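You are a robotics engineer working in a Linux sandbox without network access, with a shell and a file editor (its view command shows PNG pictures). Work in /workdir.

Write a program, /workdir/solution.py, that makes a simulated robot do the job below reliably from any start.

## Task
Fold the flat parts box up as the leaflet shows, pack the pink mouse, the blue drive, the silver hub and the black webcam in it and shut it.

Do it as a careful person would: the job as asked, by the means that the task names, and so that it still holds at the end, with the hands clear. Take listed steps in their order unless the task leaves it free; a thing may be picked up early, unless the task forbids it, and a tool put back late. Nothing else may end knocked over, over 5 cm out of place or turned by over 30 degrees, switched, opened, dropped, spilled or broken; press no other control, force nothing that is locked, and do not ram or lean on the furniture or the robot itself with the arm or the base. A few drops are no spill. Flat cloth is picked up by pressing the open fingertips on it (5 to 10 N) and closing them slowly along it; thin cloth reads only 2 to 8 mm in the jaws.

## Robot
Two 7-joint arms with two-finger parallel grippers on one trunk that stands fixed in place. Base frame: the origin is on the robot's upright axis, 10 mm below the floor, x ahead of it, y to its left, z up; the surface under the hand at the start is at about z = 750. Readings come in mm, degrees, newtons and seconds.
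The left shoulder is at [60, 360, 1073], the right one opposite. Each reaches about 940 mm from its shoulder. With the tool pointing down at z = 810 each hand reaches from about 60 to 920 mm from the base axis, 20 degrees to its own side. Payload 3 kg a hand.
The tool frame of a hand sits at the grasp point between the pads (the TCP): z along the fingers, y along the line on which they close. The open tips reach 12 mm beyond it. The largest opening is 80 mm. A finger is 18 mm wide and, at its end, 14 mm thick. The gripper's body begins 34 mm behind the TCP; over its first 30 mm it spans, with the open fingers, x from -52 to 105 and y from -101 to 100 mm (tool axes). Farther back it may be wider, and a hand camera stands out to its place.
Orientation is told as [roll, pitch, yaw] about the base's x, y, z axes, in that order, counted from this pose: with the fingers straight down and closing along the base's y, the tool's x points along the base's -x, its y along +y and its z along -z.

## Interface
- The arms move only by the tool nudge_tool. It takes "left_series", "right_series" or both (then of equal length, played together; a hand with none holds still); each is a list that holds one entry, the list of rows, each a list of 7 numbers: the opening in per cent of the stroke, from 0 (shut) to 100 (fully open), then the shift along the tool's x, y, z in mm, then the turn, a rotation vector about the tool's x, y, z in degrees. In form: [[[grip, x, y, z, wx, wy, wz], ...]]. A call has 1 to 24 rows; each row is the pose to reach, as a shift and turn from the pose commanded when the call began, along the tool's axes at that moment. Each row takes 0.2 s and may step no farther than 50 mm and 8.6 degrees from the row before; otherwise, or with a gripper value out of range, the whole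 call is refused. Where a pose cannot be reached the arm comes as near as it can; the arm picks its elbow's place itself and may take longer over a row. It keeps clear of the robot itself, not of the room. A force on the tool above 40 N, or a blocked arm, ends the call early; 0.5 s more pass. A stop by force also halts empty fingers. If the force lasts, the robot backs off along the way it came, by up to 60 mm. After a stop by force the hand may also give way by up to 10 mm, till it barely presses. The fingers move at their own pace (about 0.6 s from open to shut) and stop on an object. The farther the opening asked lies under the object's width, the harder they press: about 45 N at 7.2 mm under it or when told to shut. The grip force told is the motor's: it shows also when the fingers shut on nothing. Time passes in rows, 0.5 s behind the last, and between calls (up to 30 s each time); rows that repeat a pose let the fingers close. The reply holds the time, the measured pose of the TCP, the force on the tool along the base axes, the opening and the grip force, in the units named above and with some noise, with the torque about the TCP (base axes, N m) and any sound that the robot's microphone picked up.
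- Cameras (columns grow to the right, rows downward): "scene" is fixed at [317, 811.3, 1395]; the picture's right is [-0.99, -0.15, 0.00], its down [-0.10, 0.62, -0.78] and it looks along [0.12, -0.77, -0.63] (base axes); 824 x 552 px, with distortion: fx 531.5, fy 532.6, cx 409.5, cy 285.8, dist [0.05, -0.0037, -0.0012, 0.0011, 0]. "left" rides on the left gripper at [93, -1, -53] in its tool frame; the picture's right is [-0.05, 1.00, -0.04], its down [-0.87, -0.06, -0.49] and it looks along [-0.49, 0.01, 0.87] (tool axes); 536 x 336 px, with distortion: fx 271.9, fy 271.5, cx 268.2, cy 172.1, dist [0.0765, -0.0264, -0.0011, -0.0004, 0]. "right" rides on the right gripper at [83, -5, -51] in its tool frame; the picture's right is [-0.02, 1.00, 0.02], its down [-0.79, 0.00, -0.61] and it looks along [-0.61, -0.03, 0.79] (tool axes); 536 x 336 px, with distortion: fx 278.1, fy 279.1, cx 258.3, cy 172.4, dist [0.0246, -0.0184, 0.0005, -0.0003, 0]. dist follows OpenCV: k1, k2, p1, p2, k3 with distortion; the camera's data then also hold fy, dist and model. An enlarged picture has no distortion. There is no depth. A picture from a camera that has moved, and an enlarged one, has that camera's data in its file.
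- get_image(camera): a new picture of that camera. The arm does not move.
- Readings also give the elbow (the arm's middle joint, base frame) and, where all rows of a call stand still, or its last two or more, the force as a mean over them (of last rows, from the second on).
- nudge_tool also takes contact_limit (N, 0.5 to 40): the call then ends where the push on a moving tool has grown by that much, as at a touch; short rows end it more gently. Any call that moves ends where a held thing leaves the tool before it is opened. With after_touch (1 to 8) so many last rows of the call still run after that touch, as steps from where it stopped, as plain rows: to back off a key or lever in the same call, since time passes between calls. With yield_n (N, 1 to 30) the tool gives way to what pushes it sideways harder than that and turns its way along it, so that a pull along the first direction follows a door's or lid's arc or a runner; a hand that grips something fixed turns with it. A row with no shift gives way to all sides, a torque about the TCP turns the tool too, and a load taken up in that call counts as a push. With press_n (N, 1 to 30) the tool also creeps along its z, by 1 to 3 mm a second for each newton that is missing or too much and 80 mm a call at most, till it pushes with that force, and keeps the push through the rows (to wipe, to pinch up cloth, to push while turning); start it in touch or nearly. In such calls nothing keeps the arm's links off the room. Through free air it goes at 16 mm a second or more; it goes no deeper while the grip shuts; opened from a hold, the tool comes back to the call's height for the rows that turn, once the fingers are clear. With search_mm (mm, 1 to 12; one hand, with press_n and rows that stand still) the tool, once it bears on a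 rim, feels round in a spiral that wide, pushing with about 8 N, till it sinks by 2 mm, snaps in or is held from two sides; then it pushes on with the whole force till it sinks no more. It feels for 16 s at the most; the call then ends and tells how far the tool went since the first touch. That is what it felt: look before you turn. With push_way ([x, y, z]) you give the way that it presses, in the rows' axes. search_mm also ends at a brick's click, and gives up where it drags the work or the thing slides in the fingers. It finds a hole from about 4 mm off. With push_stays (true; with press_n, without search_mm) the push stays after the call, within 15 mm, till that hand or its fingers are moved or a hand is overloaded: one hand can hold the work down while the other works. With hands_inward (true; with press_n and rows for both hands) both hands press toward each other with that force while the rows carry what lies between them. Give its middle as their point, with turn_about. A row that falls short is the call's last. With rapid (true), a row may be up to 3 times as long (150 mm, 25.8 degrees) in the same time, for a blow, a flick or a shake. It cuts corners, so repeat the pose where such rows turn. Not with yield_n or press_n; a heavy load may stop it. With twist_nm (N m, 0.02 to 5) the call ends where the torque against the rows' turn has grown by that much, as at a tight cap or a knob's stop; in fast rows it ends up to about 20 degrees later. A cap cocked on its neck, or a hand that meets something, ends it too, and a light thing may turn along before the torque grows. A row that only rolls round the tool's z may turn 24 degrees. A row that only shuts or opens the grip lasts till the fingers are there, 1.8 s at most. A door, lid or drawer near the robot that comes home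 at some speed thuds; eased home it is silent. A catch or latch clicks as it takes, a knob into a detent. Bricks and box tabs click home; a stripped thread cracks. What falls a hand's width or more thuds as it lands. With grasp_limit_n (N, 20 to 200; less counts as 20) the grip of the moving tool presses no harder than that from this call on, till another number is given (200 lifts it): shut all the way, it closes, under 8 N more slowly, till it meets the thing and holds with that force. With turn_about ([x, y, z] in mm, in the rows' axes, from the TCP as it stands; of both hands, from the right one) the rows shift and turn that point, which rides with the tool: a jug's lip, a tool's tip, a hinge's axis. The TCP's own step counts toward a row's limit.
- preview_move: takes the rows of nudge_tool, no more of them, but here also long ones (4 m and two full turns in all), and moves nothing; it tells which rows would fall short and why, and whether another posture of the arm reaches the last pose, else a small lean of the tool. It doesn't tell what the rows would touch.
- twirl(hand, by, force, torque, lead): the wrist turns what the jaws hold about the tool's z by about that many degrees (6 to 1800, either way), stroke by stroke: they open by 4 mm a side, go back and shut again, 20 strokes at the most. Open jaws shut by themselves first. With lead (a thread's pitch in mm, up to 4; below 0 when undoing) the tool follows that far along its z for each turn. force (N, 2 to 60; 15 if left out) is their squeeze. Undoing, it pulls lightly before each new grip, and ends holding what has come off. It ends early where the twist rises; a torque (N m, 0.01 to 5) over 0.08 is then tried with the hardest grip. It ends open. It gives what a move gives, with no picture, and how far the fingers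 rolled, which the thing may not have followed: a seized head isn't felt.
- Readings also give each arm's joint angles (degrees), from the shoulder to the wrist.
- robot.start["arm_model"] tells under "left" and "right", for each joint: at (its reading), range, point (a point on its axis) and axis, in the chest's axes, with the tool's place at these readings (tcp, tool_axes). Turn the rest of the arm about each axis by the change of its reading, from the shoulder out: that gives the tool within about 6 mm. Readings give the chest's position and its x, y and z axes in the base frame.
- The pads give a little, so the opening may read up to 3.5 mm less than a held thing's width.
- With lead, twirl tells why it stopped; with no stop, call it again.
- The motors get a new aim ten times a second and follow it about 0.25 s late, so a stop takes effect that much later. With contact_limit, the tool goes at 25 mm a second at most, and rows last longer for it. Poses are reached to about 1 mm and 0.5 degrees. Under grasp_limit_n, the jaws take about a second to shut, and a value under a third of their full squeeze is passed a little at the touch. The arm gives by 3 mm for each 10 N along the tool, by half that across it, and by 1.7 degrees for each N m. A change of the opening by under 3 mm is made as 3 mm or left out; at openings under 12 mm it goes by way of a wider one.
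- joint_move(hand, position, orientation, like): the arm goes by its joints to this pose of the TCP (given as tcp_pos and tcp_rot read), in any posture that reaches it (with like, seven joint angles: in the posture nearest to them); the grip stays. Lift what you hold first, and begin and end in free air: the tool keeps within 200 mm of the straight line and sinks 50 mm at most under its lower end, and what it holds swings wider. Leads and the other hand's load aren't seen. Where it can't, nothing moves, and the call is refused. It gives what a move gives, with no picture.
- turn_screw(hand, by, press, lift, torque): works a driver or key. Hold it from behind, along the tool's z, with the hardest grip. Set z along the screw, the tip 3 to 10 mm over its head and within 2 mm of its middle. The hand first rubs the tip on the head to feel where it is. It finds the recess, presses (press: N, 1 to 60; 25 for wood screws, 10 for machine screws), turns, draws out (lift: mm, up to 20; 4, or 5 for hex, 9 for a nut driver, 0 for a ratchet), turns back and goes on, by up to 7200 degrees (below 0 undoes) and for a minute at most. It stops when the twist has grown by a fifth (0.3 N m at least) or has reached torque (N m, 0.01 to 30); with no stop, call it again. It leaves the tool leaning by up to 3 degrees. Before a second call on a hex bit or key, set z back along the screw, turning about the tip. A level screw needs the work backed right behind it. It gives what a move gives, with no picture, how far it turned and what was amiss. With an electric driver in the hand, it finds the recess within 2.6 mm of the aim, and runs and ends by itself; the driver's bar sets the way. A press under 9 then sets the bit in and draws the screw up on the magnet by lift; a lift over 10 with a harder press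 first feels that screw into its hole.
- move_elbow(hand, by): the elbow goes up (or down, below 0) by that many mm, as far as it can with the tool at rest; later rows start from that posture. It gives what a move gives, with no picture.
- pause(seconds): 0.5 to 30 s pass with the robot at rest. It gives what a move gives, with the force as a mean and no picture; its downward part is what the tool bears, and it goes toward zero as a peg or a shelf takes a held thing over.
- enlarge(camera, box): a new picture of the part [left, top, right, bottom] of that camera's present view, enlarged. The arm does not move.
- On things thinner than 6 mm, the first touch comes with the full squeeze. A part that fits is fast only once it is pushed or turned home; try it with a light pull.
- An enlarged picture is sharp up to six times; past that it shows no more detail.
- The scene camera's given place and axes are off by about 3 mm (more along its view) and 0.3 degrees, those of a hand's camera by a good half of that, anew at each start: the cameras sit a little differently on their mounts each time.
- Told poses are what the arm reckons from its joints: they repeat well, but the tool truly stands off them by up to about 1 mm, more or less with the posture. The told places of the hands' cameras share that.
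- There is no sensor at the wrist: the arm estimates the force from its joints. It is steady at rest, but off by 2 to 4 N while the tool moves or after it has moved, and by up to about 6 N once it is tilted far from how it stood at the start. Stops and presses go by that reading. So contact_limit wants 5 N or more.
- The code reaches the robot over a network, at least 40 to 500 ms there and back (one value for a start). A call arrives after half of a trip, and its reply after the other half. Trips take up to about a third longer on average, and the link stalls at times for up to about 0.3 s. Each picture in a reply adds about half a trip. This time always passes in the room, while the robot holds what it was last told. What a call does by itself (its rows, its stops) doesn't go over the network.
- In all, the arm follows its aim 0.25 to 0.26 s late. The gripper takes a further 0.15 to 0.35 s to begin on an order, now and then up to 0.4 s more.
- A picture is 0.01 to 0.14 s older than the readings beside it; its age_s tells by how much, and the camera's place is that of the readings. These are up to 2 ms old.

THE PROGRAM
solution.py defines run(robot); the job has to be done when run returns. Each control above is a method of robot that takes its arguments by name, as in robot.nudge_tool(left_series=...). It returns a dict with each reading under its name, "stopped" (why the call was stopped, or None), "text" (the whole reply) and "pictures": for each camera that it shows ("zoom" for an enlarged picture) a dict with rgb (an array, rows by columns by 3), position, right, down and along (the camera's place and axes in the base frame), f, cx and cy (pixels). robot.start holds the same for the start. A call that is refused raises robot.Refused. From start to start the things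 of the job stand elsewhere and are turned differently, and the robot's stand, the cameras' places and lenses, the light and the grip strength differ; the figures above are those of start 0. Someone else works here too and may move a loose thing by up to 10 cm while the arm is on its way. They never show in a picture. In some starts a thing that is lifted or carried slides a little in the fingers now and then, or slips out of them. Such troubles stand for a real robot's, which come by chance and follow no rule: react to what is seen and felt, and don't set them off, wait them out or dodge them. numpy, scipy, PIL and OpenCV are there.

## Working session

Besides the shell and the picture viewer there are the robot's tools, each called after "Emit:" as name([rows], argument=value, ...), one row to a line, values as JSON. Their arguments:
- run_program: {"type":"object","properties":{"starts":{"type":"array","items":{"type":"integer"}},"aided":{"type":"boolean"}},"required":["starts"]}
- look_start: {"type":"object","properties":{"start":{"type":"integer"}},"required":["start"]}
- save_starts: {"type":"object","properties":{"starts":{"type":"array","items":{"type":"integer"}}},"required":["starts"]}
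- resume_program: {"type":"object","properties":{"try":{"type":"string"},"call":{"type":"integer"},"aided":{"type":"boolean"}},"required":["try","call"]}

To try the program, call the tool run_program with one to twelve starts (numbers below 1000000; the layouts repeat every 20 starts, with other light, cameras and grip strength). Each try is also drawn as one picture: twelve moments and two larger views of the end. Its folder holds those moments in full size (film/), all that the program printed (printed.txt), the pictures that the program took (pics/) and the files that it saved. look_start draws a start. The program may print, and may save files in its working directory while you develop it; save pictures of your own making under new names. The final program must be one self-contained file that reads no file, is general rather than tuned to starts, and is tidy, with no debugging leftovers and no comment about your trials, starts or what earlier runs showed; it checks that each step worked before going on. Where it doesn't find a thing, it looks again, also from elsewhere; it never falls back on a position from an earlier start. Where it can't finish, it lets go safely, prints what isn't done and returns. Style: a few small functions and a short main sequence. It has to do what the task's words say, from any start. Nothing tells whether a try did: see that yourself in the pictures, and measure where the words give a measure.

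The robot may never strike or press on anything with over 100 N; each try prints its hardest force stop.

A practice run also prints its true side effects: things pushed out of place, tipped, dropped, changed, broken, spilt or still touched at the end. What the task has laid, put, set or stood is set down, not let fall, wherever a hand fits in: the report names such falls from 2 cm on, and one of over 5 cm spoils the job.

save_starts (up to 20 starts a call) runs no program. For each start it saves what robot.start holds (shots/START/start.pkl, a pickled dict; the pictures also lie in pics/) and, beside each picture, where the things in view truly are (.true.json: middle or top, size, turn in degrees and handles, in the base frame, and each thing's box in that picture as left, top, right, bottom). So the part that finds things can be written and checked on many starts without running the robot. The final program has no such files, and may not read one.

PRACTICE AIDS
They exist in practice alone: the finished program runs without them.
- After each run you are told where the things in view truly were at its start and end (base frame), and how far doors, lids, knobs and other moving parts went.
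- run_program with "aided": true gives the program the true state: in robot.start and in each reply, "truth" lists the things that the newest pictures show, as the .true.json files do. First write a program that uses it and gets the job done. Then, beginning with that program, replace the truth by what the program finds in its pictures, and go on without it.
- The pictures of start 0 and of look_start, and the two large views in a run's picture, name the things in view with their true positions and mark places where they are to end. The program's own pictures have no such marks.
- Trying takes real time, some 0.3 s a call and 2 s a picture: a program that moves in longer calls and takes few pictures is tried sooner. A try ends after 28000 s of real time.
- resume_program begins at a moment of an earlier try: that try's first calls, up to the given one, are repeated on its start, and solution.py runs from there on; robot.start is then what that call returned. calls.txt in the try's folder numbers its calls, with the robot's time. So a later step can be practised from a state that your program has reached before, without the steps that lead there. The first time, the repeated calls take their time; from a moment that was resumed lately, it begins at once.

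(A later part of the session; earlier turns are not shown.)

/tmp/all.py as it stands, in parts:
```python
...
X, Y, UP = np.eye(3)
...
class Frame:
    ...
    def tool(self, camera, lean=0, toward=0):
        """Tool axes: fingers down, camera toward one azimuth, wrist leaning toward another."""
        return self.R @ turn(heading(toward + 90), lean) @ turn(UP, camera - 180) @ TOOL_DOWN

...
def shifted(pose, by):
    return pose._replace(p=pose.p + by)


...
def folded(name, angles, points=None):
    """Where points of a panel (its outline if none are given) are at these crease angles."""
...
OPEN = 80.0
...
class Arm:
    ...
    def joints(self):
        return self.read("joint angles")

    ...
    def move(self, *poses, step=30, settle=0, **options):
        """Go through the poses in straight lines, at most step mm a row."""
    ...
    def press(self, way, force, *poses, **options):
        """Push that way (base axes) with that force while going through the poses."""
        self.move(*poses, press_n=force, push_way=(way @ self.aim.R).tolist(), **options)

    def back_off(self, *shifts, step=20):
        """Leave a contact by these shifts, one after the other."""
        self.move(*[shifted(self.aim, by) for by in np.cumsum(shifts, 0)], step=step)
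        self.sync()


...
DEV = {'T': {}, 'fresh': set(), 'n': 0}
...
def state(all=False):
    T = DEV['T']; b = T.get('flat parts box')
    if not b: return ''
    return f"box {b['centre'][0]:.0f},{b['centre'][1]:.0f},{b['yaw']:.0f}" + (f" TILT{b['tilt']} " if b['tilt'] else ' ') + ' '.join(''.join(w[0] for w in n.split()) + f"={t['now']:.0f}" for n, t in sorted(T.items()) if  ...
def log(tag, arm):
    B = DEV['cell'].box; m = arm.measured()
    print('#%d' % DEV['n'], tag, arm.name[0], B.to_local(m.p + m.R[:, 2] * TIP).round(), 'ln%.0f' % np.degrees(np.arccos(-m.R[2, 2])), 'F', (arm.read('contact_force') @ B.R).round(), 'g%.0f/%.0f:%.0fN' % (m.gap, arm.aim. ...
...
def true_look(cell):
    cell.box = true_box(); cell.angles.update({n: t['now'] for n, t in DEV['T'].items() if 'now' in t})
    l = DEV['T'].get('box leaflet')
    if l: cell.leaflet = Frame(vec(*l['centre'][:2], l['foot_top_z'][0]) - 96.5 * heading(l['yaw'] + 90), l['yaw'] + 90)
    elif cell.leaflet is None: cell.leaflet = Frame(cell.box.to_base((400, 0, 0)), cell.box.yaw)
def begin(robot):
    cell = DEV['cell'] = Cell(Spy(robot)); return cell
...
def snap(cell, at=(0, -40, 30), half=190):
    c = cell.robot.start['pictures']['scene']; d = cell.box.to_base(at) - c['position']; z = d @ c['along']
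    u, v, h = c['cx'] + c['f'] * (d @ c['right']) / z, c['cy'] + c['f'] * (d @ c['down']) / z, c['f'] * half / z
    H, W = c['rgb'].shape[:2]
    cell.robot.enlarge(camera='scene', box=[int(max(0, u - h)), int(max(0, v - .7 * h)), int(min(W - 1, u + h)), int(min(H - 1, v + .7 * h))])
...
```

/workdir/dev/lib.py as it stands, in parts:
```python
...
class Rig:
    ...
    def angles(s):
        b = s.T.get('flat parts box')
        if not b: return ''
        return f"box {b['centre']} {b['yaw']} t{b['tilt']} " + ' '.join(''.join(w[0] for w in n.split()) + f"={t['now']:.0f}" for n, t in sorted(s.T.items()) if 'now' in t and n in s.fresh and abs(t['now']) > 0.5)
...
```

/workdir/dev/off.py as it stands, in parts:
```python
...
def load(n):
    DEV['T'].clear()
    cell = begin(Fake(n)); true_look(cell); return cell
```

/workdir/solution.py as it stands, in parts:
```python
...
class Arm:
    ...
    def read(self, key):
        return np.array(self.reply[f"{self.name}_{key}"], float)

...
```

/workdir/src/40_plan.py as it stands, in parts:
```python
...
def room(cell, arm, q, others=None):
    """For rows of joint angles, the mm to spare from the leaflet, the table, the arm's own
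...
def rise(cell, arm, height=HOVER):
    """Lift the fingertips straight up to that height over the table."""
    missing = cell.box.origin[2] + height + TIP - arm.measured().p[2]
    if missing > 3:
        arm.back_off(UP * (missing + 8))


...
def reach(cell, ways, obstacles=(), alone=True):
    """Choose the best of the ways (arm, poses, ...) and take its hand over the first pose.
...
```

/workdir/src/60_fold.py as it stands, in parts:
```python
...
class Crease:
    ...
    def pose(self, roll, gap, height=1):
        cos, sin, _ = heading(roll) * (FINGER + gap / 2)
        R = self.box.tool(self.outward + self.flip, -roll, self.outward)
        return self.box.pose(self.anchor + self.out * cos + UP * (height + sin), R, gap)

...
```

```bash
cd /workdir && cat > /tmp/shut.py <<'E'
def shut_lid(cell):
    true_look(cell)
    box = cell.box
    front = lambda y, z, lean=30: box.pose((0, y, z), box.tool(-90, lean, -90), OPEN)
    holder, poses = reach(cell, [(cell.right, [front(-71, 62), front(-71, 52)])])
    holder.move(*poses, step=10); holder.press(-UP, 18, settle=8, push_stays=True); log('stop', holder)

    def pushing(wall, lid, y=215):
        R = box.tool(90, 20, 90)
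        centre = folded("lid", {"back wall": wall, "lid": lid}, [(0, y, -9)])[0]
        return shifted(box.pose(centre, R, 70), 8 * R[:, 2])

    rest = cell.angles['back wall'], cell.angles.get('lid', 0)
    arm, poses = reach(cell, [(cell.left, [shifted(pushing(*rest, 268), box.R @ Y * 40), pushing(*rest, 268), pushing(50, 3, 268), pushing(70, 6, 270), pushing(89, 12, 270)])], alone=False)
    arm.move(*poses, step=15); log('lid', arm)
    for lid in (20, 30, 40, 48, 56):
        if lid == 56: holder.back_off(UP * 10, box.R @ Y * -40); log('free', holder)
        arm.move(pushing(90, lid, np.interp(lid, (30, 56), (270, 215))), step=8); log('lid', arm)
    snap(cell)
    tip = lambda lid, flap: folded('flap', {'back wall': 90, 'lid': lid, 'flap': flap}, [(0, 315.5, 0)])[0]
    tuck = lambda lid, flap, d=0: front(tip(lid, flap)[1] - 3 - d, tip(lid, flap)[2] - 14, 22)
    f = cell.angles['flap']
    holder.move(tuck(56, f, 30), tuck(56, f), step=15); log('tuck', holder)
    for a in (80, 95, 110):
        holder.move(tuck(56, a), step=5); log('tuck', holder)
    print('room', room(cell, arm, arm.joints(), holder.joints()))
    for lid in (60, 64, 68):
        holder.move(tuck(min(lid, 66), 108), step=5)
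        arm.move(pushing(90, lid), step=5); log('lid', arm)
    holder.move(front(-76, 56, 22), step=8); log('tuck', holder)
    for lid in (72, 76, 82):
        arm.move(pushing(90, lid), step=4); log('lid', arm)
    holder.back_off(box.R @ Y * -40); log('free', arm)
    arm.move(pushing(90, 88), step=4); log('lid', arm)
    arm.press(-UP, 15, settle=9); log('press', arm); snap(cell)
    rise(cell, arm, 200); log('off', arm); snap(cell)
    for k in range(3):
        cell.robot.pause(seconds=10); print(DEV['T']['lid']['now'], state(True))
E
cat /tmp/shut.py - <<'E' | dev/mk.sh
def run(robot):
    cell = begin(robot); L, R = cell.arms; true_look(cell)
    try:
        DEV['hover'] = 170
        rise(cell, L, 180)
        shut_lid(cell)
    except Trouble as e: print(e, state(True)); snap(cell)
E
```

```text
(no output)
```

Emit:
resume_program(try="088_start5", call=446, aided=true)

```text
start 5: the program crashed; ended at 761 s after 21 calls; force stops 2, the hardest at 50 N; side effects: sp box lid is still touched; picture: runs/089_start5/film.png
truly, at the start (base frame, mm): flat parts box middle [512.0, 245.0, 739.0], turned -13.0 degrees; pink mouse middle [396.0, -223.0, 754.0], turned 66.0 degrees; flat parts box inside top [512.0, 247.0, 741.0], turned -13.0 degrees; blue drive middle [602.0, -51.0, 746.0], turned 83.0 degrees; silver hub middle [564.0, -283.0, 747.0], turned -108.0 degrees; black webcam middle [495.0, -42.0, 750.0], turned -64.0 degrees; flat parts box front wall middle [489.0, 143.0, 739.0], turned to -0.0 degrees (shut 90.0, open 0.0); flat parts box wall top middle [484.0, 118.0, 739.0], turned to -0.0 degrees (shut 90.0, open 0.0); flat parts box left side middle [391.0, 272.0, 739.0], turned to -0.0 degrees (shut 90.0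, open 0.0); flat parts box left front ear middle [368.0, 168.0, 739.0], turned to -0.0 degrees (shut 90.0, open 0.0); flat parts box inner wall middle [478.0, 93.0, 739.0], turned to 0.0 degrees (shut 90.0, open 0.0); flat parts box back wall middle [535.0, 347.0, 739.0], turned to -0.0 degrees (shut 90.0, open 0.0); flat parts box right side middle [633.0, 218.0, 739.0], turned to 0.0 degrees (shut 90.0, open 0.0); flat parts box right front ear middle [610.0, 114.0, 739.0], turned to -0.0 degrees (shut 90.0, open 0.0); flat parts box left back ear middle [414.0, 373.0, 739.0], turned to 0.0 degrees (shut 90.0, open 0.0); flat parts box right back ear middle [656.0, 319.0, 739.0], turned to 0.0 degrees (shut 90.0, open 0.0)
truly, at the end (base frame, mm): flat parts box middle [513.0, 214.0, 739.0], turned -19.0 degrees; flat parts box inside top [513.0, 215.0, 741.0], turned -19.0 degrees; blue drive middle [602.0, -51.0, 746.0], turned 83.0 degrees; silver hub middle [564.0, -283.0, 747.0], turned -108.0 degrees; flat parts box lid middle [519.0, 231.0, 828.0], turned to 55.0 degrees (shut 90.0, open 0.0); flat parts box wall top middle [487.0, 139.0, 785.0], turned to 86.1 degrees (shut 90.0, open 0.0); flat parts box front wall middle [486.0, 136.0, 762.0], turned to 89.4 degrees (shut 90.0, open 0.0); flat parts box inner wall middle [488.0, 143.0, 763.0], turned to 93.0 degrees (shut 90.0, open 0.0); flat parts box right front ear middle [556.0, 116.0, 762.0], turned to 89.6 degrees (shut 90.0, open 0.0); flat parts box left front ear middle [418.0, 163.0, 762.0], turned to 89.6 degrees (shut 90.0, open 0.0); flat parts box left lid wing middle [423.0, 251.0, 815.0], turned to 91.1 degrees (shut 90.0, open 0.0); flat parts box right lid wing middle [607.0, 187.0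, 815.0], turned to 88.8 degrees (shut 90.0, open 0.0); flat parts box back wall middle [539.0, 291.0, 762.0], turned to 90.5 degrees (shut 90.0, open 0.0); flat parts box right back ear middle [610.0, 263.0, 762.0], turned to 90.0 degrees (shut 90.0, open 0.0); flat parts box left back ear middle [466.0, 312.0, 762.0], turned to 90.0 degrees (shut 90.0, open 0.0); flat parts box right side middle [609.0, 181.0, 762.0], turned to 89.6 degrees (shut 90.0, open 0.0)
truly, parts that move: flat parts box front wall turns from 90 (shut) to 0 (open) degrees: -0 at the start, -0 to 90.6 on the way, 89.4 at the end; flat parts box wall top turns from 90 (shut) to 0 (open) degrees: -0 at the start, -0 to 86.2 on the way, 86.1 at the end; flat parts box left side turns from 90 (shut) to 0 (open) degrees: -0 at the start, -0 to 91.5 on the way, 90.1 at the end; flat parts box left front ear turns from 90 (shut) to 0 (open) degrees: -0 at the start, -0 to 89.6 on the way, 89.6 at the end; flat parts box inner wall turns from 90 (shut) to 0 (open) degrees: 0 at the start, 0 to 94.3 on the way, 93 at the end; flat parts box back wall turns from 90 (shut) to 0 (open) degrees: -0 at the start, -0.1 to 90.5 on the way, 90.5 at the end; flat parts box right side turns from 90 (shut) to 0 (open) degrees: 0 at the start, 0 to 89.9 on the way, 89.6 at the end; flat parts box right front ear turns from 90 (shut) to 0 (open) degrees: -0 at the start, -0 to 90 on the way, 89.6 at the end
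reach [20.] 0.0
#10 stop r [  0. -70.  52.] ln30 F [-2. -4. 16.] g80/80:0N box 512,214,-19 bw=29 f=70 fw=90 iw=94 lbe=85 ls=90 lw=91 rbe=84 rfe=90 rs=90 rw=89 wt=85 
reach [20.] 0.0
#14 lid l [ -1.  63. 182.] ln20 F [-0.  1. -0.] g70/70:0N box 513,214,-19 f=56 l=11 
#15 lid l [ -1.  40. 178.] ln20 F [-1.  3.  1.] g70/70:0N box 513,214,-19 l=20 
#16 lid l [ -0.  16. 169.] ln20 F [-1.  3.  0.] g70/70:0N box 513,214,-19 l=30 
#17 lid l [ -1.   8. 140.] ln20 F [-1.  2.  2.] g70/70:0N box 513,214,-19 l=40 
#18 lid l [ -0.   8. 119.] ln20 F [-2.  2.  8.] g70/70:0N box 513,214,-19 bw=82 f=39 l=57 
#19 free r [   0. -112.   54.] ln30 F [ 0. -1.  2.] g80/80:0N box 513,214,-19 bw=87 f=56 l=52 rbe=89 
#20 lid l [-0. 12. 98.] ln20 F [-1. -0.  2.] g70/70:0N box 513,214,-19 bw=90 l=55 
Traceback (most recent call last):
  File "solution.py", line 979, in run
    shut_lid(cell)
    ~~~~~~~~^^^^^^
  File "solution.py", line 957, in shut_lid
    f = cell.angles['flap']
        ~~~~~~~~~~~^^^^^^^^
KeyError: 'flap'
```

```bash
cd /workdir && python - <<'E'
s=open('solution.py').read()
a=s.rindex("    holder, poses = reach(cell, [(cell.right, [front(-71"); b=s.index("    def pushing", a)
s=s[:a]+"    arm, holder = cell.arms\n"+s[b:]
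a=s.rindex("    rest = cell.angles['back wall']"); b=s.index("    tip = lambda", a)
s=s[:a]+s[b:]
s=s.replace("f = cell.angles['flap']","f = 56")
open('solution.py','w').write(s)
E
```

```text
(no output)
```

Emit:
resume_program(try="089_start5", call=466, aided=true)

```text
start 5: the program ran to its end; ended at 831 s after 29 calls; force stops 0; side effects: sp box flap is still touched; picture: runs/090_start5/film.png
truly, at the start (base frame, mm): flat parts box middle [512.0, 245.0, 739.0], turned -13.0 degrees; pink mouse middle [396.0, -223.0, 754.0], turned 66.0 degrees; flat parts box inside top [512.0, 247.0, 741.0], turned -13.0 degrees; blue drive middle [602.0, -51.0, 746.0], turned 83.0 degrees; silver hub middle [564.0, -283.0, 747.0], turned -108.0 degrees; black webcam middle [495.0, -42.0, 750.0], turned -64.0 degrees; flat parts box front wall middle [489.0, 143.0, 739.0], turned to -0.0 degrees (shut 90.0, open 0.0); flat parts box wall top middle [484.0, 118.0, 739.0], turned to -0.0 degrees (shut 90.0, open 0.0); flat parts box left side middle [391.0, 272.0, 739.0], turned to -0.0 degrees (shut 90.0, open 0.0); flat parts box left front ear middle [368.0, 168.0, 739.0], turned to -0.0 degrees (shut 90.0, open 0.0); flat parts box inner wall middle [478.0, 93.0, 739.0], turned to 0.0 degrees (shut 90.0, open 0.0); flat parts box back wall middle [535.0, 347.0, 739.0], turned to -0.0 degrees (shut 90.0, open 0.0); flat parts box right side middle [633.0, 218.0, 739.0], turned to 0.0 degrees (shut 90.0, open 0.0); flat parts box right front ear middle [610.0, 114.0, 739.0], turned to -0.0 degrees (shut 90.0, open 0.0); flat parts box left back ear middle [414.0, 373.0, 739.0], turned to 0.0 degrees (shut 90.0, open 0.0); flat parts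 box right back ear middle [656.0, 319.0, 739.0], turned to 0.0 degrees (shut 90.0, open 0.0)
truly, at the end (base frame, mm): flat parts box middle [435.0, -4.0, 739.0], turned -19.0 degrees; flat parts box inside top [436.0, -2.0, 741.0], turned -19.0 degrees; blue drive middle [602.0, -51.0, 746.0], turned 83.0 degrees; flat parts box lid flap middle [473.0, 108.0, 938.0], turned to 58.9 degrees (shut 90.0, open 0.0); flat parts box wall top middle [410.0, -78.0, 785.0], turned to 86.0 degrees (shut 90.0, open 0.0); flat parts box inner wall middle [411.0, -75.0, 763.0], turned to 93.0 degrees (shut 90.0, open 0.0); flat parts box front wall middle [409.0, -81.0, 762.0], turned to 89.4 degrees (shut 90.0, open 0.0); flat parts box back wall middle [466.0, 87.0, 757.0], turned to 51.7 degrees (shut 90.0, open 0.0); flat parts box lid middle [474.0, 111.0, 850.0], turned to 29.5 degrees (shut 90.0, open 0.0); flat parts box right side middle [532.0, -37.0, 762.0], turned to 89.5 degrees (shut 90.0, open 0.0); flat parts box left side middle [339.0, 29.0, 762.0], turned to 90.1 degrees (shut 90.0, open 0.0); flat parts box right back ear middle [533.0, 47.0, 762.0], turned to 86.5 degrees (shut 90.0, open 0.0); flat parts box left back ear middle [389.0, 96.0, 762.0], turned to 87.0 degrees (shut 90.0, open 0.0); flat parts box left front ear middle [341.0, -55.0, 762.0], turned to 89.6 degrees (shut 90.0, open 0.0); flat parts box right lid wing middle [561.0, 64.0, 856.0], turned to 88.8 degrees (shut 90.0, open 0.0); flat parts box left lid wing middle [377.0, 126.0, 856.0], turned to 91.1 degrees (shut 90.0, open 0.0)
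truly, parts that move: flat parts box front wall turns from 90 (shut) to 0 (open) degrees: -0 at the start, -0 to 89.4 on the way, 89.4 at the end; flat parts box wall top turns from 90 (shut) to 0 (open) degrees: -0 at the start, -0 to 86.1 on the way, 86 at the end; flat parts box left side turns from 90 (shut) to 0 (open) degrees: -0 at the start, -0 to 90.2 on the way, 90.1 at the end; flat parts box left front ear turns from 90 (shut) to 0 (open) degrees: -0 at the start, -0 to 89.6 on the way, 89.6 at the end; flat parts box inner wall turns from 90 (shut) to 0 (open) degrees: 0 at the start, 0 to 93.7 on the way, 93 at the end; flat parts box back wall turns from 90 (shut) to 0 (open) degrees: -0 at the start, -0 to 90.6 on the way, 51.7 at the end; flat parts box right side turns from 90 (shut) to 0 (open) degrees: 0 at the start, 0 to 89.8 on the way, 89.5 at the end; flat parts box right front ear turns from 90 (shut) to 0 (open) degrees: -0 at the start, -0 to -0 on the way, -0 at the end
#6 tuck r [ -0. -83. 106.] ln22 F [ 0. -4.  1.] g80/80:0N box 478,112,-19 bw=57 f=56 fw=89 iw=93 lbe=88 ls=90 lw=91 l=31 rbe=87 rs=90 rw=89 wt=86 
#7 tuck r [ -0. -75.  93.] ln22 F [-0. -1.  1.] g80/80:0N box 478,112,-19  
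#8 tuck r [ -1. -67.  87.] ln22 F [-1. -1. -0.] g80/80:0N box 478,112,-19  
#9 tuck r [ -0. -59.  83.] ln22 F [ 0.  0. -0.] g80/80:0N box 478,112,-19  
room [130.2]
#12 lid l [ 1.  8. 92.] ln20 F [-0.  2.  1.] g70/70:0N box 449,34,-19 bw=70 l=37 
#14 lid l [ 0.  4. 88.] ln20 F [-1.  3.  1.] g70/70:0N box 447,29,-19  
#16 lid l [ 1.  1. 82.] ln20 F [-1.  3.  1.] g70/70:0N box 445,24,-19  
#17 tuck r [ -0. -76.  56.] ln22 F [ 1. -1.  0.] g80/80:0N box 445,24,-19  
#18 lid l [ 1. -1. 76.] ln20 F [-1.  1.  1.] g70/70:0N box 444,21,-19  
#19 lid l [ 0. -4. 70.] ln20 F [-0.  1.  2.] g70/70:0N box 443,17,-19  
#20 lid l [ 2. -6. 63.] ln20 F [0. 5. 4.] g70/70:0N box 441,13,-19  
#21 free l [ 2. -6. 63.] ln20 F [0. 5. 4.] g70/70:0N box 440,10,-19  
#22 lid l [ 1. -9. 52.] ln20 F [-2.  1.  2.] g70/70:0N box 439,7,-19  
#23 press l [ 0. -8. 28.] ln20 F [0. 1. 1.] g70/70:0N box 438,4,-19 bw=72 
#25 off l [  1.  -8. 209.] ln20 F [-1. -1. -1.] g70/70:0N box 435,-4,-19 bw=52 lfe=90 l=30 
29.6 box 435,-4,-19 bw=52 f=59 fw=89 iw=93 lbe=87 lfe=90 ls=90 lw=91 l=30 rbe=87 rs=90 rw=89 wt=86
29.5 box 435,-4,-19 bw=52 f=59 fw=89 iw=93 lbe=87 lfe=90 ls=90 lw=91 l=30 rbe=87 rs=90 rw=89 wt=86
29.5 box 435,-4,-19 bw=52 f=59 fw=89 iw=93 lbe=87 lfe=90 ls=90 lw=91 l=30 rbe=86 rs=90 rw=89 wt=86
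```

```bash
cd /workdir && sed -i '/^        rise(cell, L, 180)$/d' solution.py
```

```text
(no output)
```

Emit:
resume_program(try="089_start5", call=466, aided=true)

```text
start 5: the program ran to its end; ended at 821 s after 27 calls; force stops 0; side effects: none; picture: runs/091_start5/film.png
truly, at the start (base frame, mm): flat parts box middle [512.0, 245.0, 739.0], turned -13.0 degrees; pink mouse middle [396.0, -223.0, 754.0], turned 66.0 degrees; flat parts box inside top [512.0, 247.0, 741.0], turned -13.0 degrees; blue drive middle [602.0, -51.0, 746.0], turned 83.0 degrees; silver hub middle [564.0, -283.0, 747.0], turned -108.0 degrees; black webcam middle [495.0, -42.0, 750.0], turned -64.0 degrees; flat parts box front wall middle [489.0, 143.0, 739.0], turned to -0.0 degrees (shut 90.0, open 0.0); flat parts box wall top middle [484.0, 118.0, 739.0], turned to -0.0 degrees (shut 90.0, open 0.0); flat parts box left side middle [391.0, 272.0, 739.0], turned to -0.0 degrees (shut 90.0, open 0.0); flat parts box left front ear middle [368.0, 168.0, 739.0], turned to -0.0 degrees (shut 90.0, open 0.0); flat parts box inner wall middle [478.0, 93.0, 739.0], turned to 0.0 degrees (shut 90.0, open 0.0); flat parts box back wall middle [535.0, 347.0, 739.0], turned to -0.0 degrees (shut 90.0, open 0.0); flat parts box right side middle [633.0, 218.0, 739.0], turned to 0.0 degrees (shut 90.0, open 0.0); flat parts box right front ear middle [610.0, 114.0, 739.0], turned to -0.0 degrees (shut 90.0, open 0.0); flat parts box left back ear middle [414.0, 373.0, 739.0], turned to 0.0 degrees (shut 90.0, open 0.0); flat parts box right back ear middle [656.0, 319.0, 739.0], turned to 0.0 degrees (shut 90.0, open 0.0)
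truly, at the end (base frame, mm): flat parts box middle [512.0, 208.0, 739.0], turned -19.0 degrees; silver hub middle [564.0, -283.0, 747.0], turned -108.0 degrees; flat parts box wall top middle [486.0, 133.0, 785.0], turned to 86.1 degrees (shut 90.0, open 0.0); flat parts box front wall middle [485.0, 130.0, 762.0], turned to 89.4 degrees (shut 90.0, open 0.0); flat parts box inner wall middle [487.0, 137.0, 763.0], turned to 93.0 degrees (shut 90.0, open 0.0); flat parts box lid flap middle [489.0, 141.0, 767.0], turned to 86.8 degrees (shut 90.0, open 0.0); flat parts box left front ear middle [417.0, 157.0, 762.0], turned to 89.6 degrees (shut 90.0, open 0.0); flat parts box lid middle [514.0, 214.0, 784.0], turned to 92.7 degrees (shut 90.0, open 0.0); flat parts box left lid wing middle [422.0, 243.0, 767.0], turned to 91.1 degrees (shut 90.0, open 0.0); flat parts box left side middle [416.0, 241.0, 762.0], turned to 90.1 degrees (shut 90.0, open 0.0); flat parts box right lid wing middle [605.0, 180.0, 767.0], turned to 88.8 degrees (shut 90.0, open 0.0); flat parts box right side middle [608.0, 175.0, 762.0], turned to 89.5 degrees (shut 90.0, open 0.0); flat parts box back wall middle [539.0, 286.0, 762.0], turned to 87.1 degrees (shut 90.0, open 0.0); flat parts box left back ear middle [465.0, 307.0, 762.0], turned to 89.4 degrees (shut 90.0, open 0.0); flat parts box right back ear middle [609.0, 257.0, 762.0], turned to 89.3 degrees (shut 90.0, open 0.0)
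truly, parts that move: flat parts box front wall turns from 90 (shut) to 0 (open) degrees: -0 at the start, -0 to 89.4 on the way, 89.4 at the end; flat parts box wall top turns from 90 (shut) to 0 (open) degrees: -0 at the start, -0 to 86.1 on the way, 86.1 at the end; flat parts box left side turns from 90 (shut) to 0 (open) degrees: -0 at the start, -0 to 90.1 on the way, 90.1 at the end; flat parts box left front ear turns from 90 (shut) to 0 (open) degrees: -0 at the start, -0 to 89.6 on the way, 89.6 at the end; flat parts box inner wall turns from 90 (shut) to 0 (open) degrees: 0 at the start, 0 to 93 on the way, 93 at the end; flat parts box back wall turns from 90 (shut) to 0 (open) degrees: -0 at the start, -0 to 90.6 on the way, 87.1 at the end; flat parts box right side turns from 90 (shut) to 0 (open) degrees: 0 at the start, 0 to 89.6 on the way, 89.5 at the end; flat parts box right front ear turns from 90 (shut) to 0 (open) degrees: -0 at the start, -0 to -0 on the way, -0 at the end
#5 tuck r [  0. -83. 106.] ln22 F [-1. -3.  1.] g80/80:0N box 513,213,-19 bw=90 fw=89 iw=93 lbe=90 ls=90 lw=91 l=55 rbe=90 rs=90 rw=89 wt=86 
#6 tuck r [  0. -74.  93.] ln22 F [-0. -3. -0.] g80/80:0N box 513,213,-19  
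#7 tuck r [ -0. -68.  87.] ln22 F [ 1. -4.  1.] g80/80:0N box 512,213,-19  
#8 tuck r [ -0. -59.  83.] ln22 F [ 2. -3.  0.] g80/80:0N box 512,213,-19  
room [-2.2]
#10 lid l [ 1. 10. 96.] ln20 F [-1.  6. 10.] g70/70:0N box 513,212,-19 l=56 
#12 lid l [ 1.  5. 89.] ln20 F [-2.  4.  8.] g70/70:0N box 513,211,-19 l=61 
#14 lid l [ 1.  2. 85.] ln20 F [-2.  5.  8.] g70/70:0N box 513,210,-19 l=64 
#15 tuck r [ -0. -76.  56.] ln22 F [-0. -2.  0.] g80/80:0N box 513,210,-19  
#16 lid l [ 1. -0. 80.] ln20 F [-2.  7. 14.] g70/70:0N box 513,210,-19 l=67 
#17 lid l [ 1. -3. 74.] ln20 F [0. 3. 7.] g70/70:0N box 513,209,-19 l=71 
#18 lid l [-0. -6. 63.] ln20 F [-1.  5.  6.] g70/70:0N box 512,210,-19 l=80 
#19 free l [-0. -6. 63.] ln20 F [-1.  5.  6.] g70/70:0N box 512,209,-19 l=82 
#20 lid l [  0. -10.  52.] ln20 F [-1.  1.  3.] g70/70:0N box 512,208,-19 l=88 
#21 press l [ 1. -9. 47.] ln20 F [-6.  1. 15.] g70/70:0N box 512,208,-19 l=93 
#23 off l [  0. -10. 204.] ln20 F [-0.  1. -1.] g70/70:0N box 512,208,-19 bw=87 lfe=90 
92.7 box 512,208,-19 bw=87 f=87 fw=89 iw=93 lbe=89 lfe=90 ls=90 lw=91 l=93 rbe=89 rs=90 rw=89 wt=86
92.7 box 512,208,-19 bw=87 f=87 fw=89 iw=93 lbe=89 lfe=90 ls=90 lw=91 l=93 rbe=89 rs=90 rw=89 wt=86
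92.7 box 512,208,-19 bw=87 f=87 fw=89 iw=93 lbe=89 lfe=90 ls=90 lw=91 l=93 rbe=89 rs=90 rw=89 wt=86
```

```bash
cd /workdir
cp /tmp/shut.py dev/shut_091.py; python - <<'E'
import cv2,numpy as np
ims=[cv2.imread(f'/workdir/shots/{n}/pics/000_{c}.png') for n in (0,5,17) for c in ('left','right')]
ims=[cv2.resize(i,(536,336)) for i in ims]
cv2.imwrite('/workdir/pics/m.png',np.vstack([np.hstack(ims[i::2]) for i in (0,1)]))
E
```

```text
(no output)
```

View /workdir/pics/maps.png

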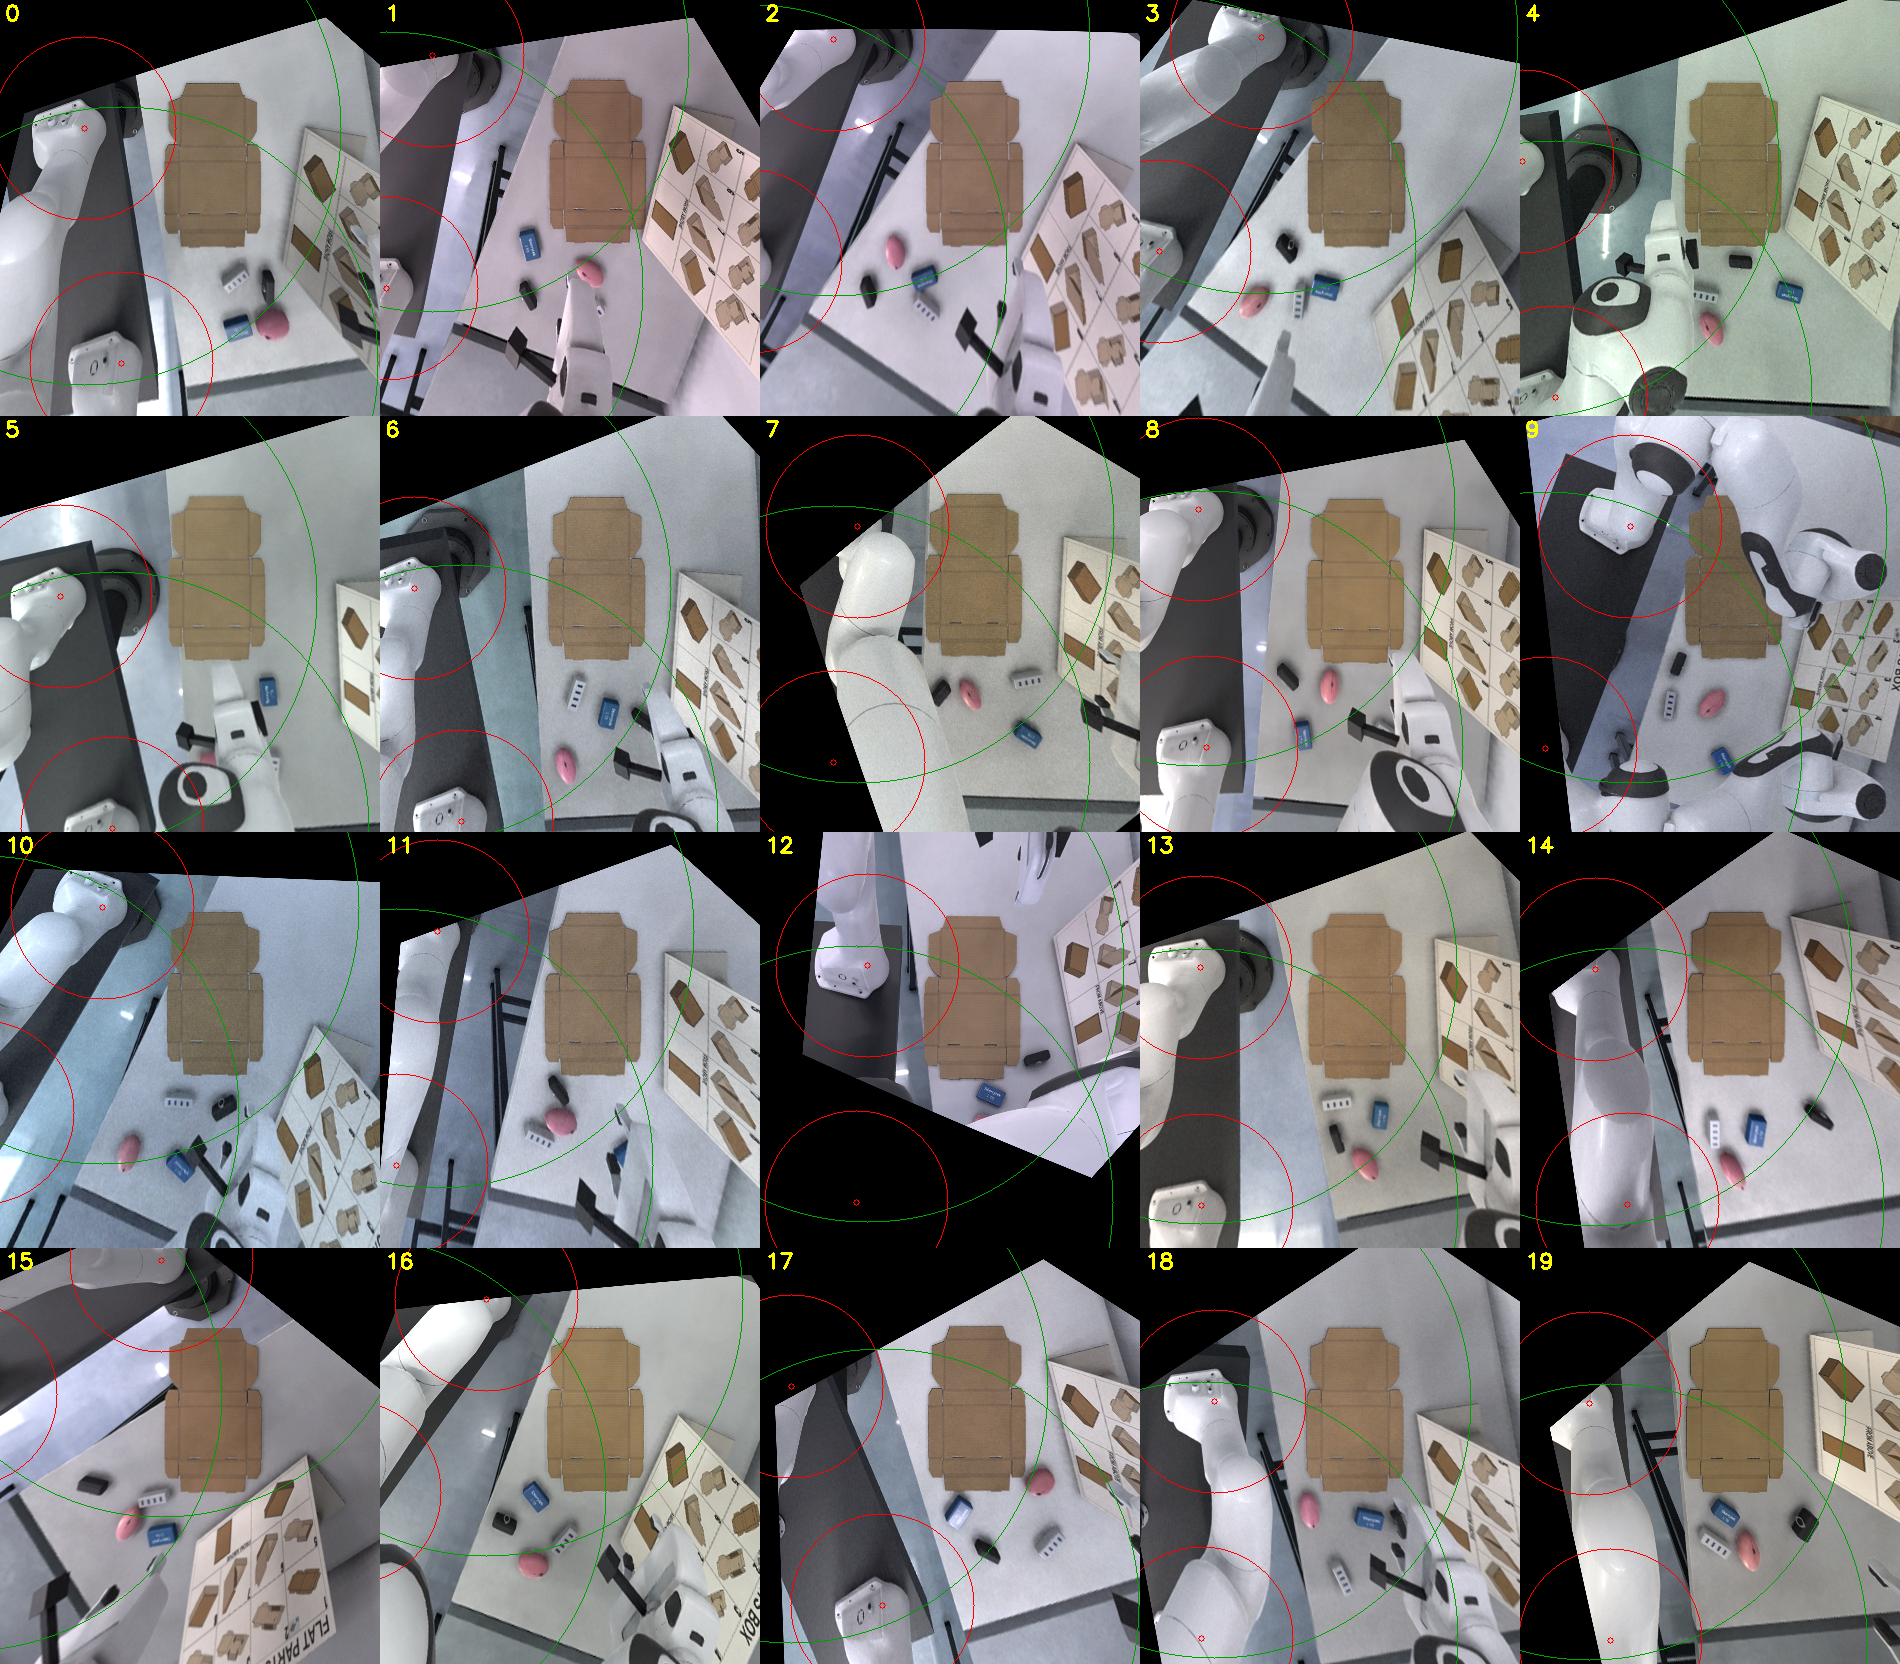

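View /workdir/pics/m.png

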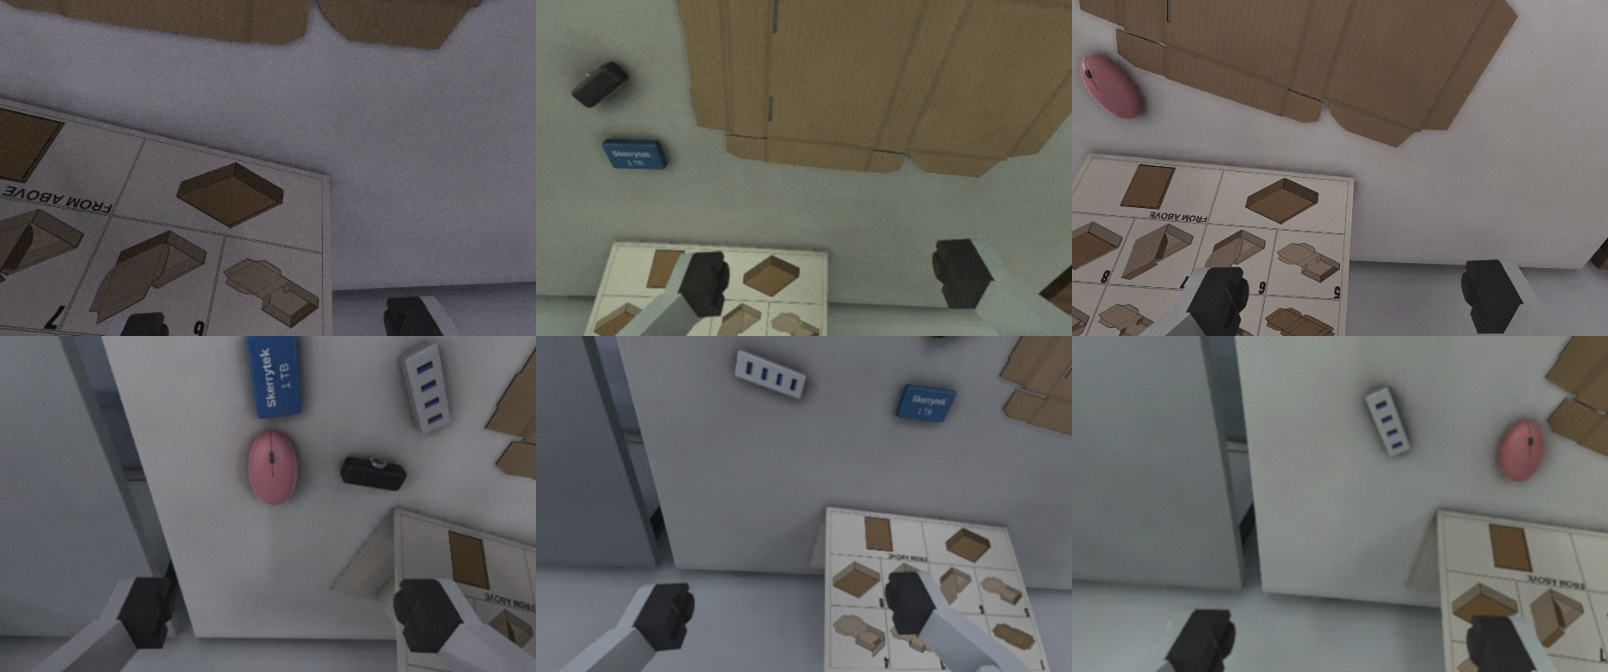

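```bash
cd /workdir && for r in 077 078 079; do echo == $r; sed -n '/^def why/,$p' runs/${r}_start5/solution.py | tail -n +10; done; cut -c1-150 runs/077_start5/printed.txt | tail -22;  cut -c1-150 runs/079_start5/printed.txt | head -30; python - <<'E'
import pickle
s=pickle.load(open('/workdir/shots/3/start.pkl','rb'))
print({k:(v if k!='rgb' else v.shape) for k,v in s['pictures']['left'].items()})
for n in range(20):
    s=pickle.load(open(f'/workdir/shots/{n}/start.pkl','rb'))
    print(n,[round(v) for v in s['left_tcp_pos']],[round(v) for v in s['right_tcp_pos']],s['pictures']['left']['rgb'].shape[:2],round(s['pictures']['left']['f']),[round(v,2) for v in s['pictures']['left']['along']],end=' | ' if n%2==0 else '\n')
E
```

```text
== 077
def run(robot):
    cell = begin(robot)
    true_look(cell)
    try:
        seat_corner(cell)
        roll_straight(cell)
    except Trouble as e:
        print(e)
    snap(cell)
== 078
def run(robot):
    cell = begin(robot)
    true_look(cell); box = cell.box; L, R = cell.arms
    cam = 0 if (box.R @ X) @ R.aim.R[:, 0] > 0 else 180
    at = lambda y, z, gap, x=0: box.pose((x, y, z), box.tool(cam), gap, -90)
    def go(*a, **k):
        for i in range(3):
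            try: R.move(at(*a), step=4, **k); break
            except Trouble as e:
                if 'left the tool' not in str(e): raise
        log('go', R)
    try:
        go(-84, 18, 20); go(-84, 16, 14); go(-84, 16, 10, settle=2); go(-78, 16, 0, settle=4, grasp_limit_n=200)
        go(-92, 16, 30, settle=2)
        rise(cell, R); log('off', R)
        stand_by(cell, R)
        L.grip(30); stand_by(cell, L); log('off', L); print(state(True))
    except Trouble as e:
        print(e)
    snap(cell)
== 079
def run(robot):
    cell = begin(robot)
    true_look(cell); box = cell.box; L, R = cell.arms
    cam = 0 if (box.R @ X) @ R.aim.R[:, 0] > 0 else 180
    at = lambda y, z, gap, lean=0, x=0: box.pose((x, y, z), box.tool(cam, lean, -90), gap)
    def go(*a, **k):
        for i in range(3):
            try: R.move(at(*a), step=k.pop('step', 4), **k); break
            except Trouble as e:
                if 'left the tool' not in str(e): raise
        log('go', R)
    try:
        go(-70, 16, 28); go(-70, 7, 28, -10); go(-73, 7, 0, -10, settle=3, grasp_limit_n=200)
        for lean in (-6, -2, 2, 6, 10, 14):
            go(-83.5 + R.measured().gap / 2, 8, 0, lean, settle=2)
        go(-78, 8, 0, 0, settle=2); go(-78, 8, 0, -8, settle=2)
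        go(-75, 10, 30, settle=2)
        rise(cell, R); log('off', R)
        stand_by(cell, R)
        L.grip(30); stand_by(cell, L); log('off', L); print(state(True))
    except Trouble as e:
        print(e)
    snap(cell)
reach [20. 20.] 0.0
#7 down r [-110.  -85.   29.] ln0 F [-1. -0.  2.] g32/32:0N box 525,209,-18 TILT1 fw=32 lbe=70 lfe=74 ls=81 rbe=74 rfe=72 rs=70 
#8 seat r [-96. -71.  29.] ln0 F [-2. -1. -1.] g32/32:0N box 525,209,-18 TILT2 lfe=97 ls=92 
#9 seat r [-97. -79.  29.] ln0 F [0. 0. 0.] g32/32:0N box 525,209,-18 TILT1 lfe=88 
#10 seat r [-110.  -85.   29.] ln0 F [0. 0. 0.] g32/32:0N box 525,209,-18 TILT1  
reach [19. 19.] 0.0
#16 push r [  -0. -188.   29.] ln25 F [ 0. -1.  0.] g44/44:0N box 525,209,-18 TILT1  
#17 push r [   0. -173.   46.] ln25 F [ 2. -1.  0.] g44/44:0N box 525,210,-18 TILT2 bw=2 fw=45 
#18 push r [   0. -153.   60.] ln25 F [-0. -3.  0.] g44/44:0N box 525,210,-18 TILT2 fw=58 iw=3 rfe=76 wt=3 
#19 side l [105.  56.  29.] ln28 F [2. 1. 2.] g3/0:39N box 525,210,-18 TILT1 rfe=83 rs=82 
#20 push r [  -1. -134.   67.] ln25 F [-0. -3.  0.] g44/44:0N box 525,210,-18 TILT1 fw=72 rfe=86 
#21 side l [101.  56.  30.] ln27 F [3. 1. 6.] g3/0:39N box 525,210,-18 TILT2 rfe=88 rs=90 
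#22 push r [  -0. -111.   70.] ln25 F [-1. -4. -1.] g44/44:0N box 525,211,-18 TILT2 fw=88 lfe=90 
#23 push r [ -0. -94.  65.] ln25 F [-2. -6.  2.] g44/44:0N box 526,212,-18 TILT1 fw=91 iw=12 rfe=90 wt=18 
#24 push r [  0. -82.  53.] ln25 F [-3. -5.  3.] g44/44:0N box 526,212,-18 TILT1 wt=46 
#25 push r [  0. -75.  46.] ln26 F [-3. -3.  7.] g33/33:1N box 526,212,-18 bw=0 iw=10 wt=66 
#26 push r [  1. -69.  39.] ln16 F [-2. -3.  7.] g30/30:0N box 526,212,-18 iw=8 wt=95 
#27 push r [  1. -69.  36.] ln1 F [ 0. -0. 13.] g26/26:0N box 525,211,-18 iw=25 wt=99 
   #28 stopped in row 3 (right hand): the held thing left the tool; the commanded pose is now the measured one
the right arm: stopped in row 3 (right hand): the held thing left the tool; the commanded pose is now the measured one
   #0 stopped in row 3 (right hand): the held thing left the tool; the commanded pose is now the measured one
#5 go r [  1. -70.  17.] ln0 F [0. 1. 4.] g28/28:1N box 525,211,-18 fw=88 iw=52 lbe=70 lfe=90 ls=92 rbe=73 rs=90 wt=97 
#6 go r [  1. -70.  10.] ln10 F [-1. -5.  9.] g29/28:5N box 526,212,-18 iw=60 
#7 go r [  1. -75.  10.] ln9 F [ -2. -12.  12.] g11/0:39N box 526,215,-19 fw=91 iw=110 wt=70 
#8 go r [  0. -78.  10.] ln5 F [-0. -3.  6.] g10/0:36N box 525,212,-18  
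#9 go r [  1. -78.  10.] ln2 F [-1. -0.  6.] g9/0:32N box 525,211,-18  
#10 go r [  0. -78.  10.] ln1 F [2. 1. 4.] g9/0:32N box 524,210,-18  
#11 go r [  0. -78.  10.] ln5 F [4. 6. 4.] g10/0:36N box 524,210,-18 wt=69 
#12 go r [  0. -78.  10.] ln9 F [2. 6. 4.] g11/0:39N box 524,209,-18 iw=112 
#13 go r [  1. -77.   9.] ln13 F [1. 3. 5.] g12/0:39N box 524,209,-18  
#14 go r [  1. -78.   8.] ln0 F [0. 3. 3.] g9/0:33N box 525,210,-18 iw=99 wt=81 
#15 go r [  0. -78.   9.] ln7 F [-0. -3.  5.] g10/0:36N box 525,212,-18  
#16 go r [ -0. -76.   9.] ln0 F [-1. -0.  2.] g30/30:0N box 525,211,-18  
#17 off r [  1. -75.  93.] ln0 F [-1. -1. -0.] g30/30:0N box 525,211,-18  
#21 off l [-125.  209.  240.] ln0 F [-0.  1. -0.] g30/30:0N box 525,211,-18  
box 525,211,-18 bw=-0 f=1 fw=89 iw=98 lbe=70 lfe=90 ls=92 lw=0 l=0 rbe=73 rs=90 rw=1 wt=81
{'position': array([ 326.5,   38.3, 1122. ]), 'right': array([-0.0465,  0.9947, -0.0918]), 'down': array([0.8611, 0.0864, 0.501 ]), 'along': array([ 0.5063, -0.0558, -0.8606]), 'f': 255.7, 'cx': 269.9, 'cy': 173.8, 'fy': 255.5, 'dist': array([ 0.0088, -0.0018, -0.0007,  0.0014,  0.    ]), 'model': 'radial', 'age_s': 0.034, 'rgb': (336, 536, 3)}
0 [655, 195, 986] [451, -292, 1003] (336, 536) 272 [np.float64(0.49), np.float64(0.01), np.float64(-0.87)] | 1 [480, 74, 1046] [549, -298, 1045] (336, 536) 277 [np.float64(0.59), np.float64(0.02), np.float64(-0.81)]
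2 [666, 158, 978] [544, -333, 1048] (336, 536) 280 [np.float64(0.61), np.float64(0.04), np.float64(-0.79)] | 3 [408, 39, 1073] [409, -311, 992] (336, 536) 256 [np.float64(0.51), np.float64(-0.06), np.float64(-0.86)]
4 [530, 251, 984] [453, -254, 1010] (336, 536) 254 [np.float64(0.57), np.float64(-0.06), np.float64(-0.82)] | 5 [484, 222, 1029] [594, -256, 1076] (336, 536) 274 [np.float64(0.61), np.float64(-0.07), np.float64(-0.79)]
6 [596, 235, 1063] [575, -190, 1058] (336, 536) 282 [np.float64(0.52), np.float64(0.04), np.float64(-0.85)] | 7 [562, 208, 1000] [588, -196, 1056] (336, 536) 263 [np.float64(0.58), np.float64(-0.04), np.float64(-0.81)]
8 [527, 122, 1043] [561, -386, 972] (336, 536) 298 [np.float64(0.59), np.float64(0.03), np.float64(-0.81)] | 9 [507, 286, 996] [676, -117, 975] (336, 536) 287 [np.float64(0.62), np.float64(0.04), np.float64(-0.79)]
10 [582, 250, 1008] [551, -177, 983] (336, 536) 276 [np.float64(0.5), np.float64(0.05), np.float64(-0.87)] | 11 [478, 232, 996] [599, -185, 987] (336, 536) 304 [np.float64(0.63), np.float64(0.04), np.float64(-0.78)]
12 [417, 326, 1054] [630, -198, 994] (336, 536) 260 [np.float64(0.59), np.float64(0.07), np.float64(-0.81)] | 13 [618, 276, 1068] [528, -245, 1062] (336, 536) 300 [np.float64(0.58), np.float64(0.02), np.float64(-0.82)]
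14 [599, 155, 1076] [541, -330, 1012] (336, 536) 294 [np.float64(0.54), np.float64(-0.05), np.float64(-0.84)] | 15 [599, 245, 1085] [635, -226, 1034] (336, 536) 310 [np.float64(0.57), np.float64(-0.03), np.float64(-0.82)]
16 [596, 270, 1031] [539, -184, 1028] (336, 536) 277 [np.float64(0.52), np.float64(0.07), np.float64(-0.85)] | 17 [624, 137, 1056] [555, -407, 1072] (336, 536) 264 [np.float64(0.54), np.float64(-0.01), np.float64(-0.84)]
18 [400, 332, 1031] [581, -119, 1026] (336, 536) 234 [np.float64(0.55), np.float64(0.02), np.float64(-0.83)] | 19 [484, 235, 1030] [674, -118, 1045] (336, 536) 278 [np.float64(0.55), np.float64(0.05), np.float64(-0.83)]
```

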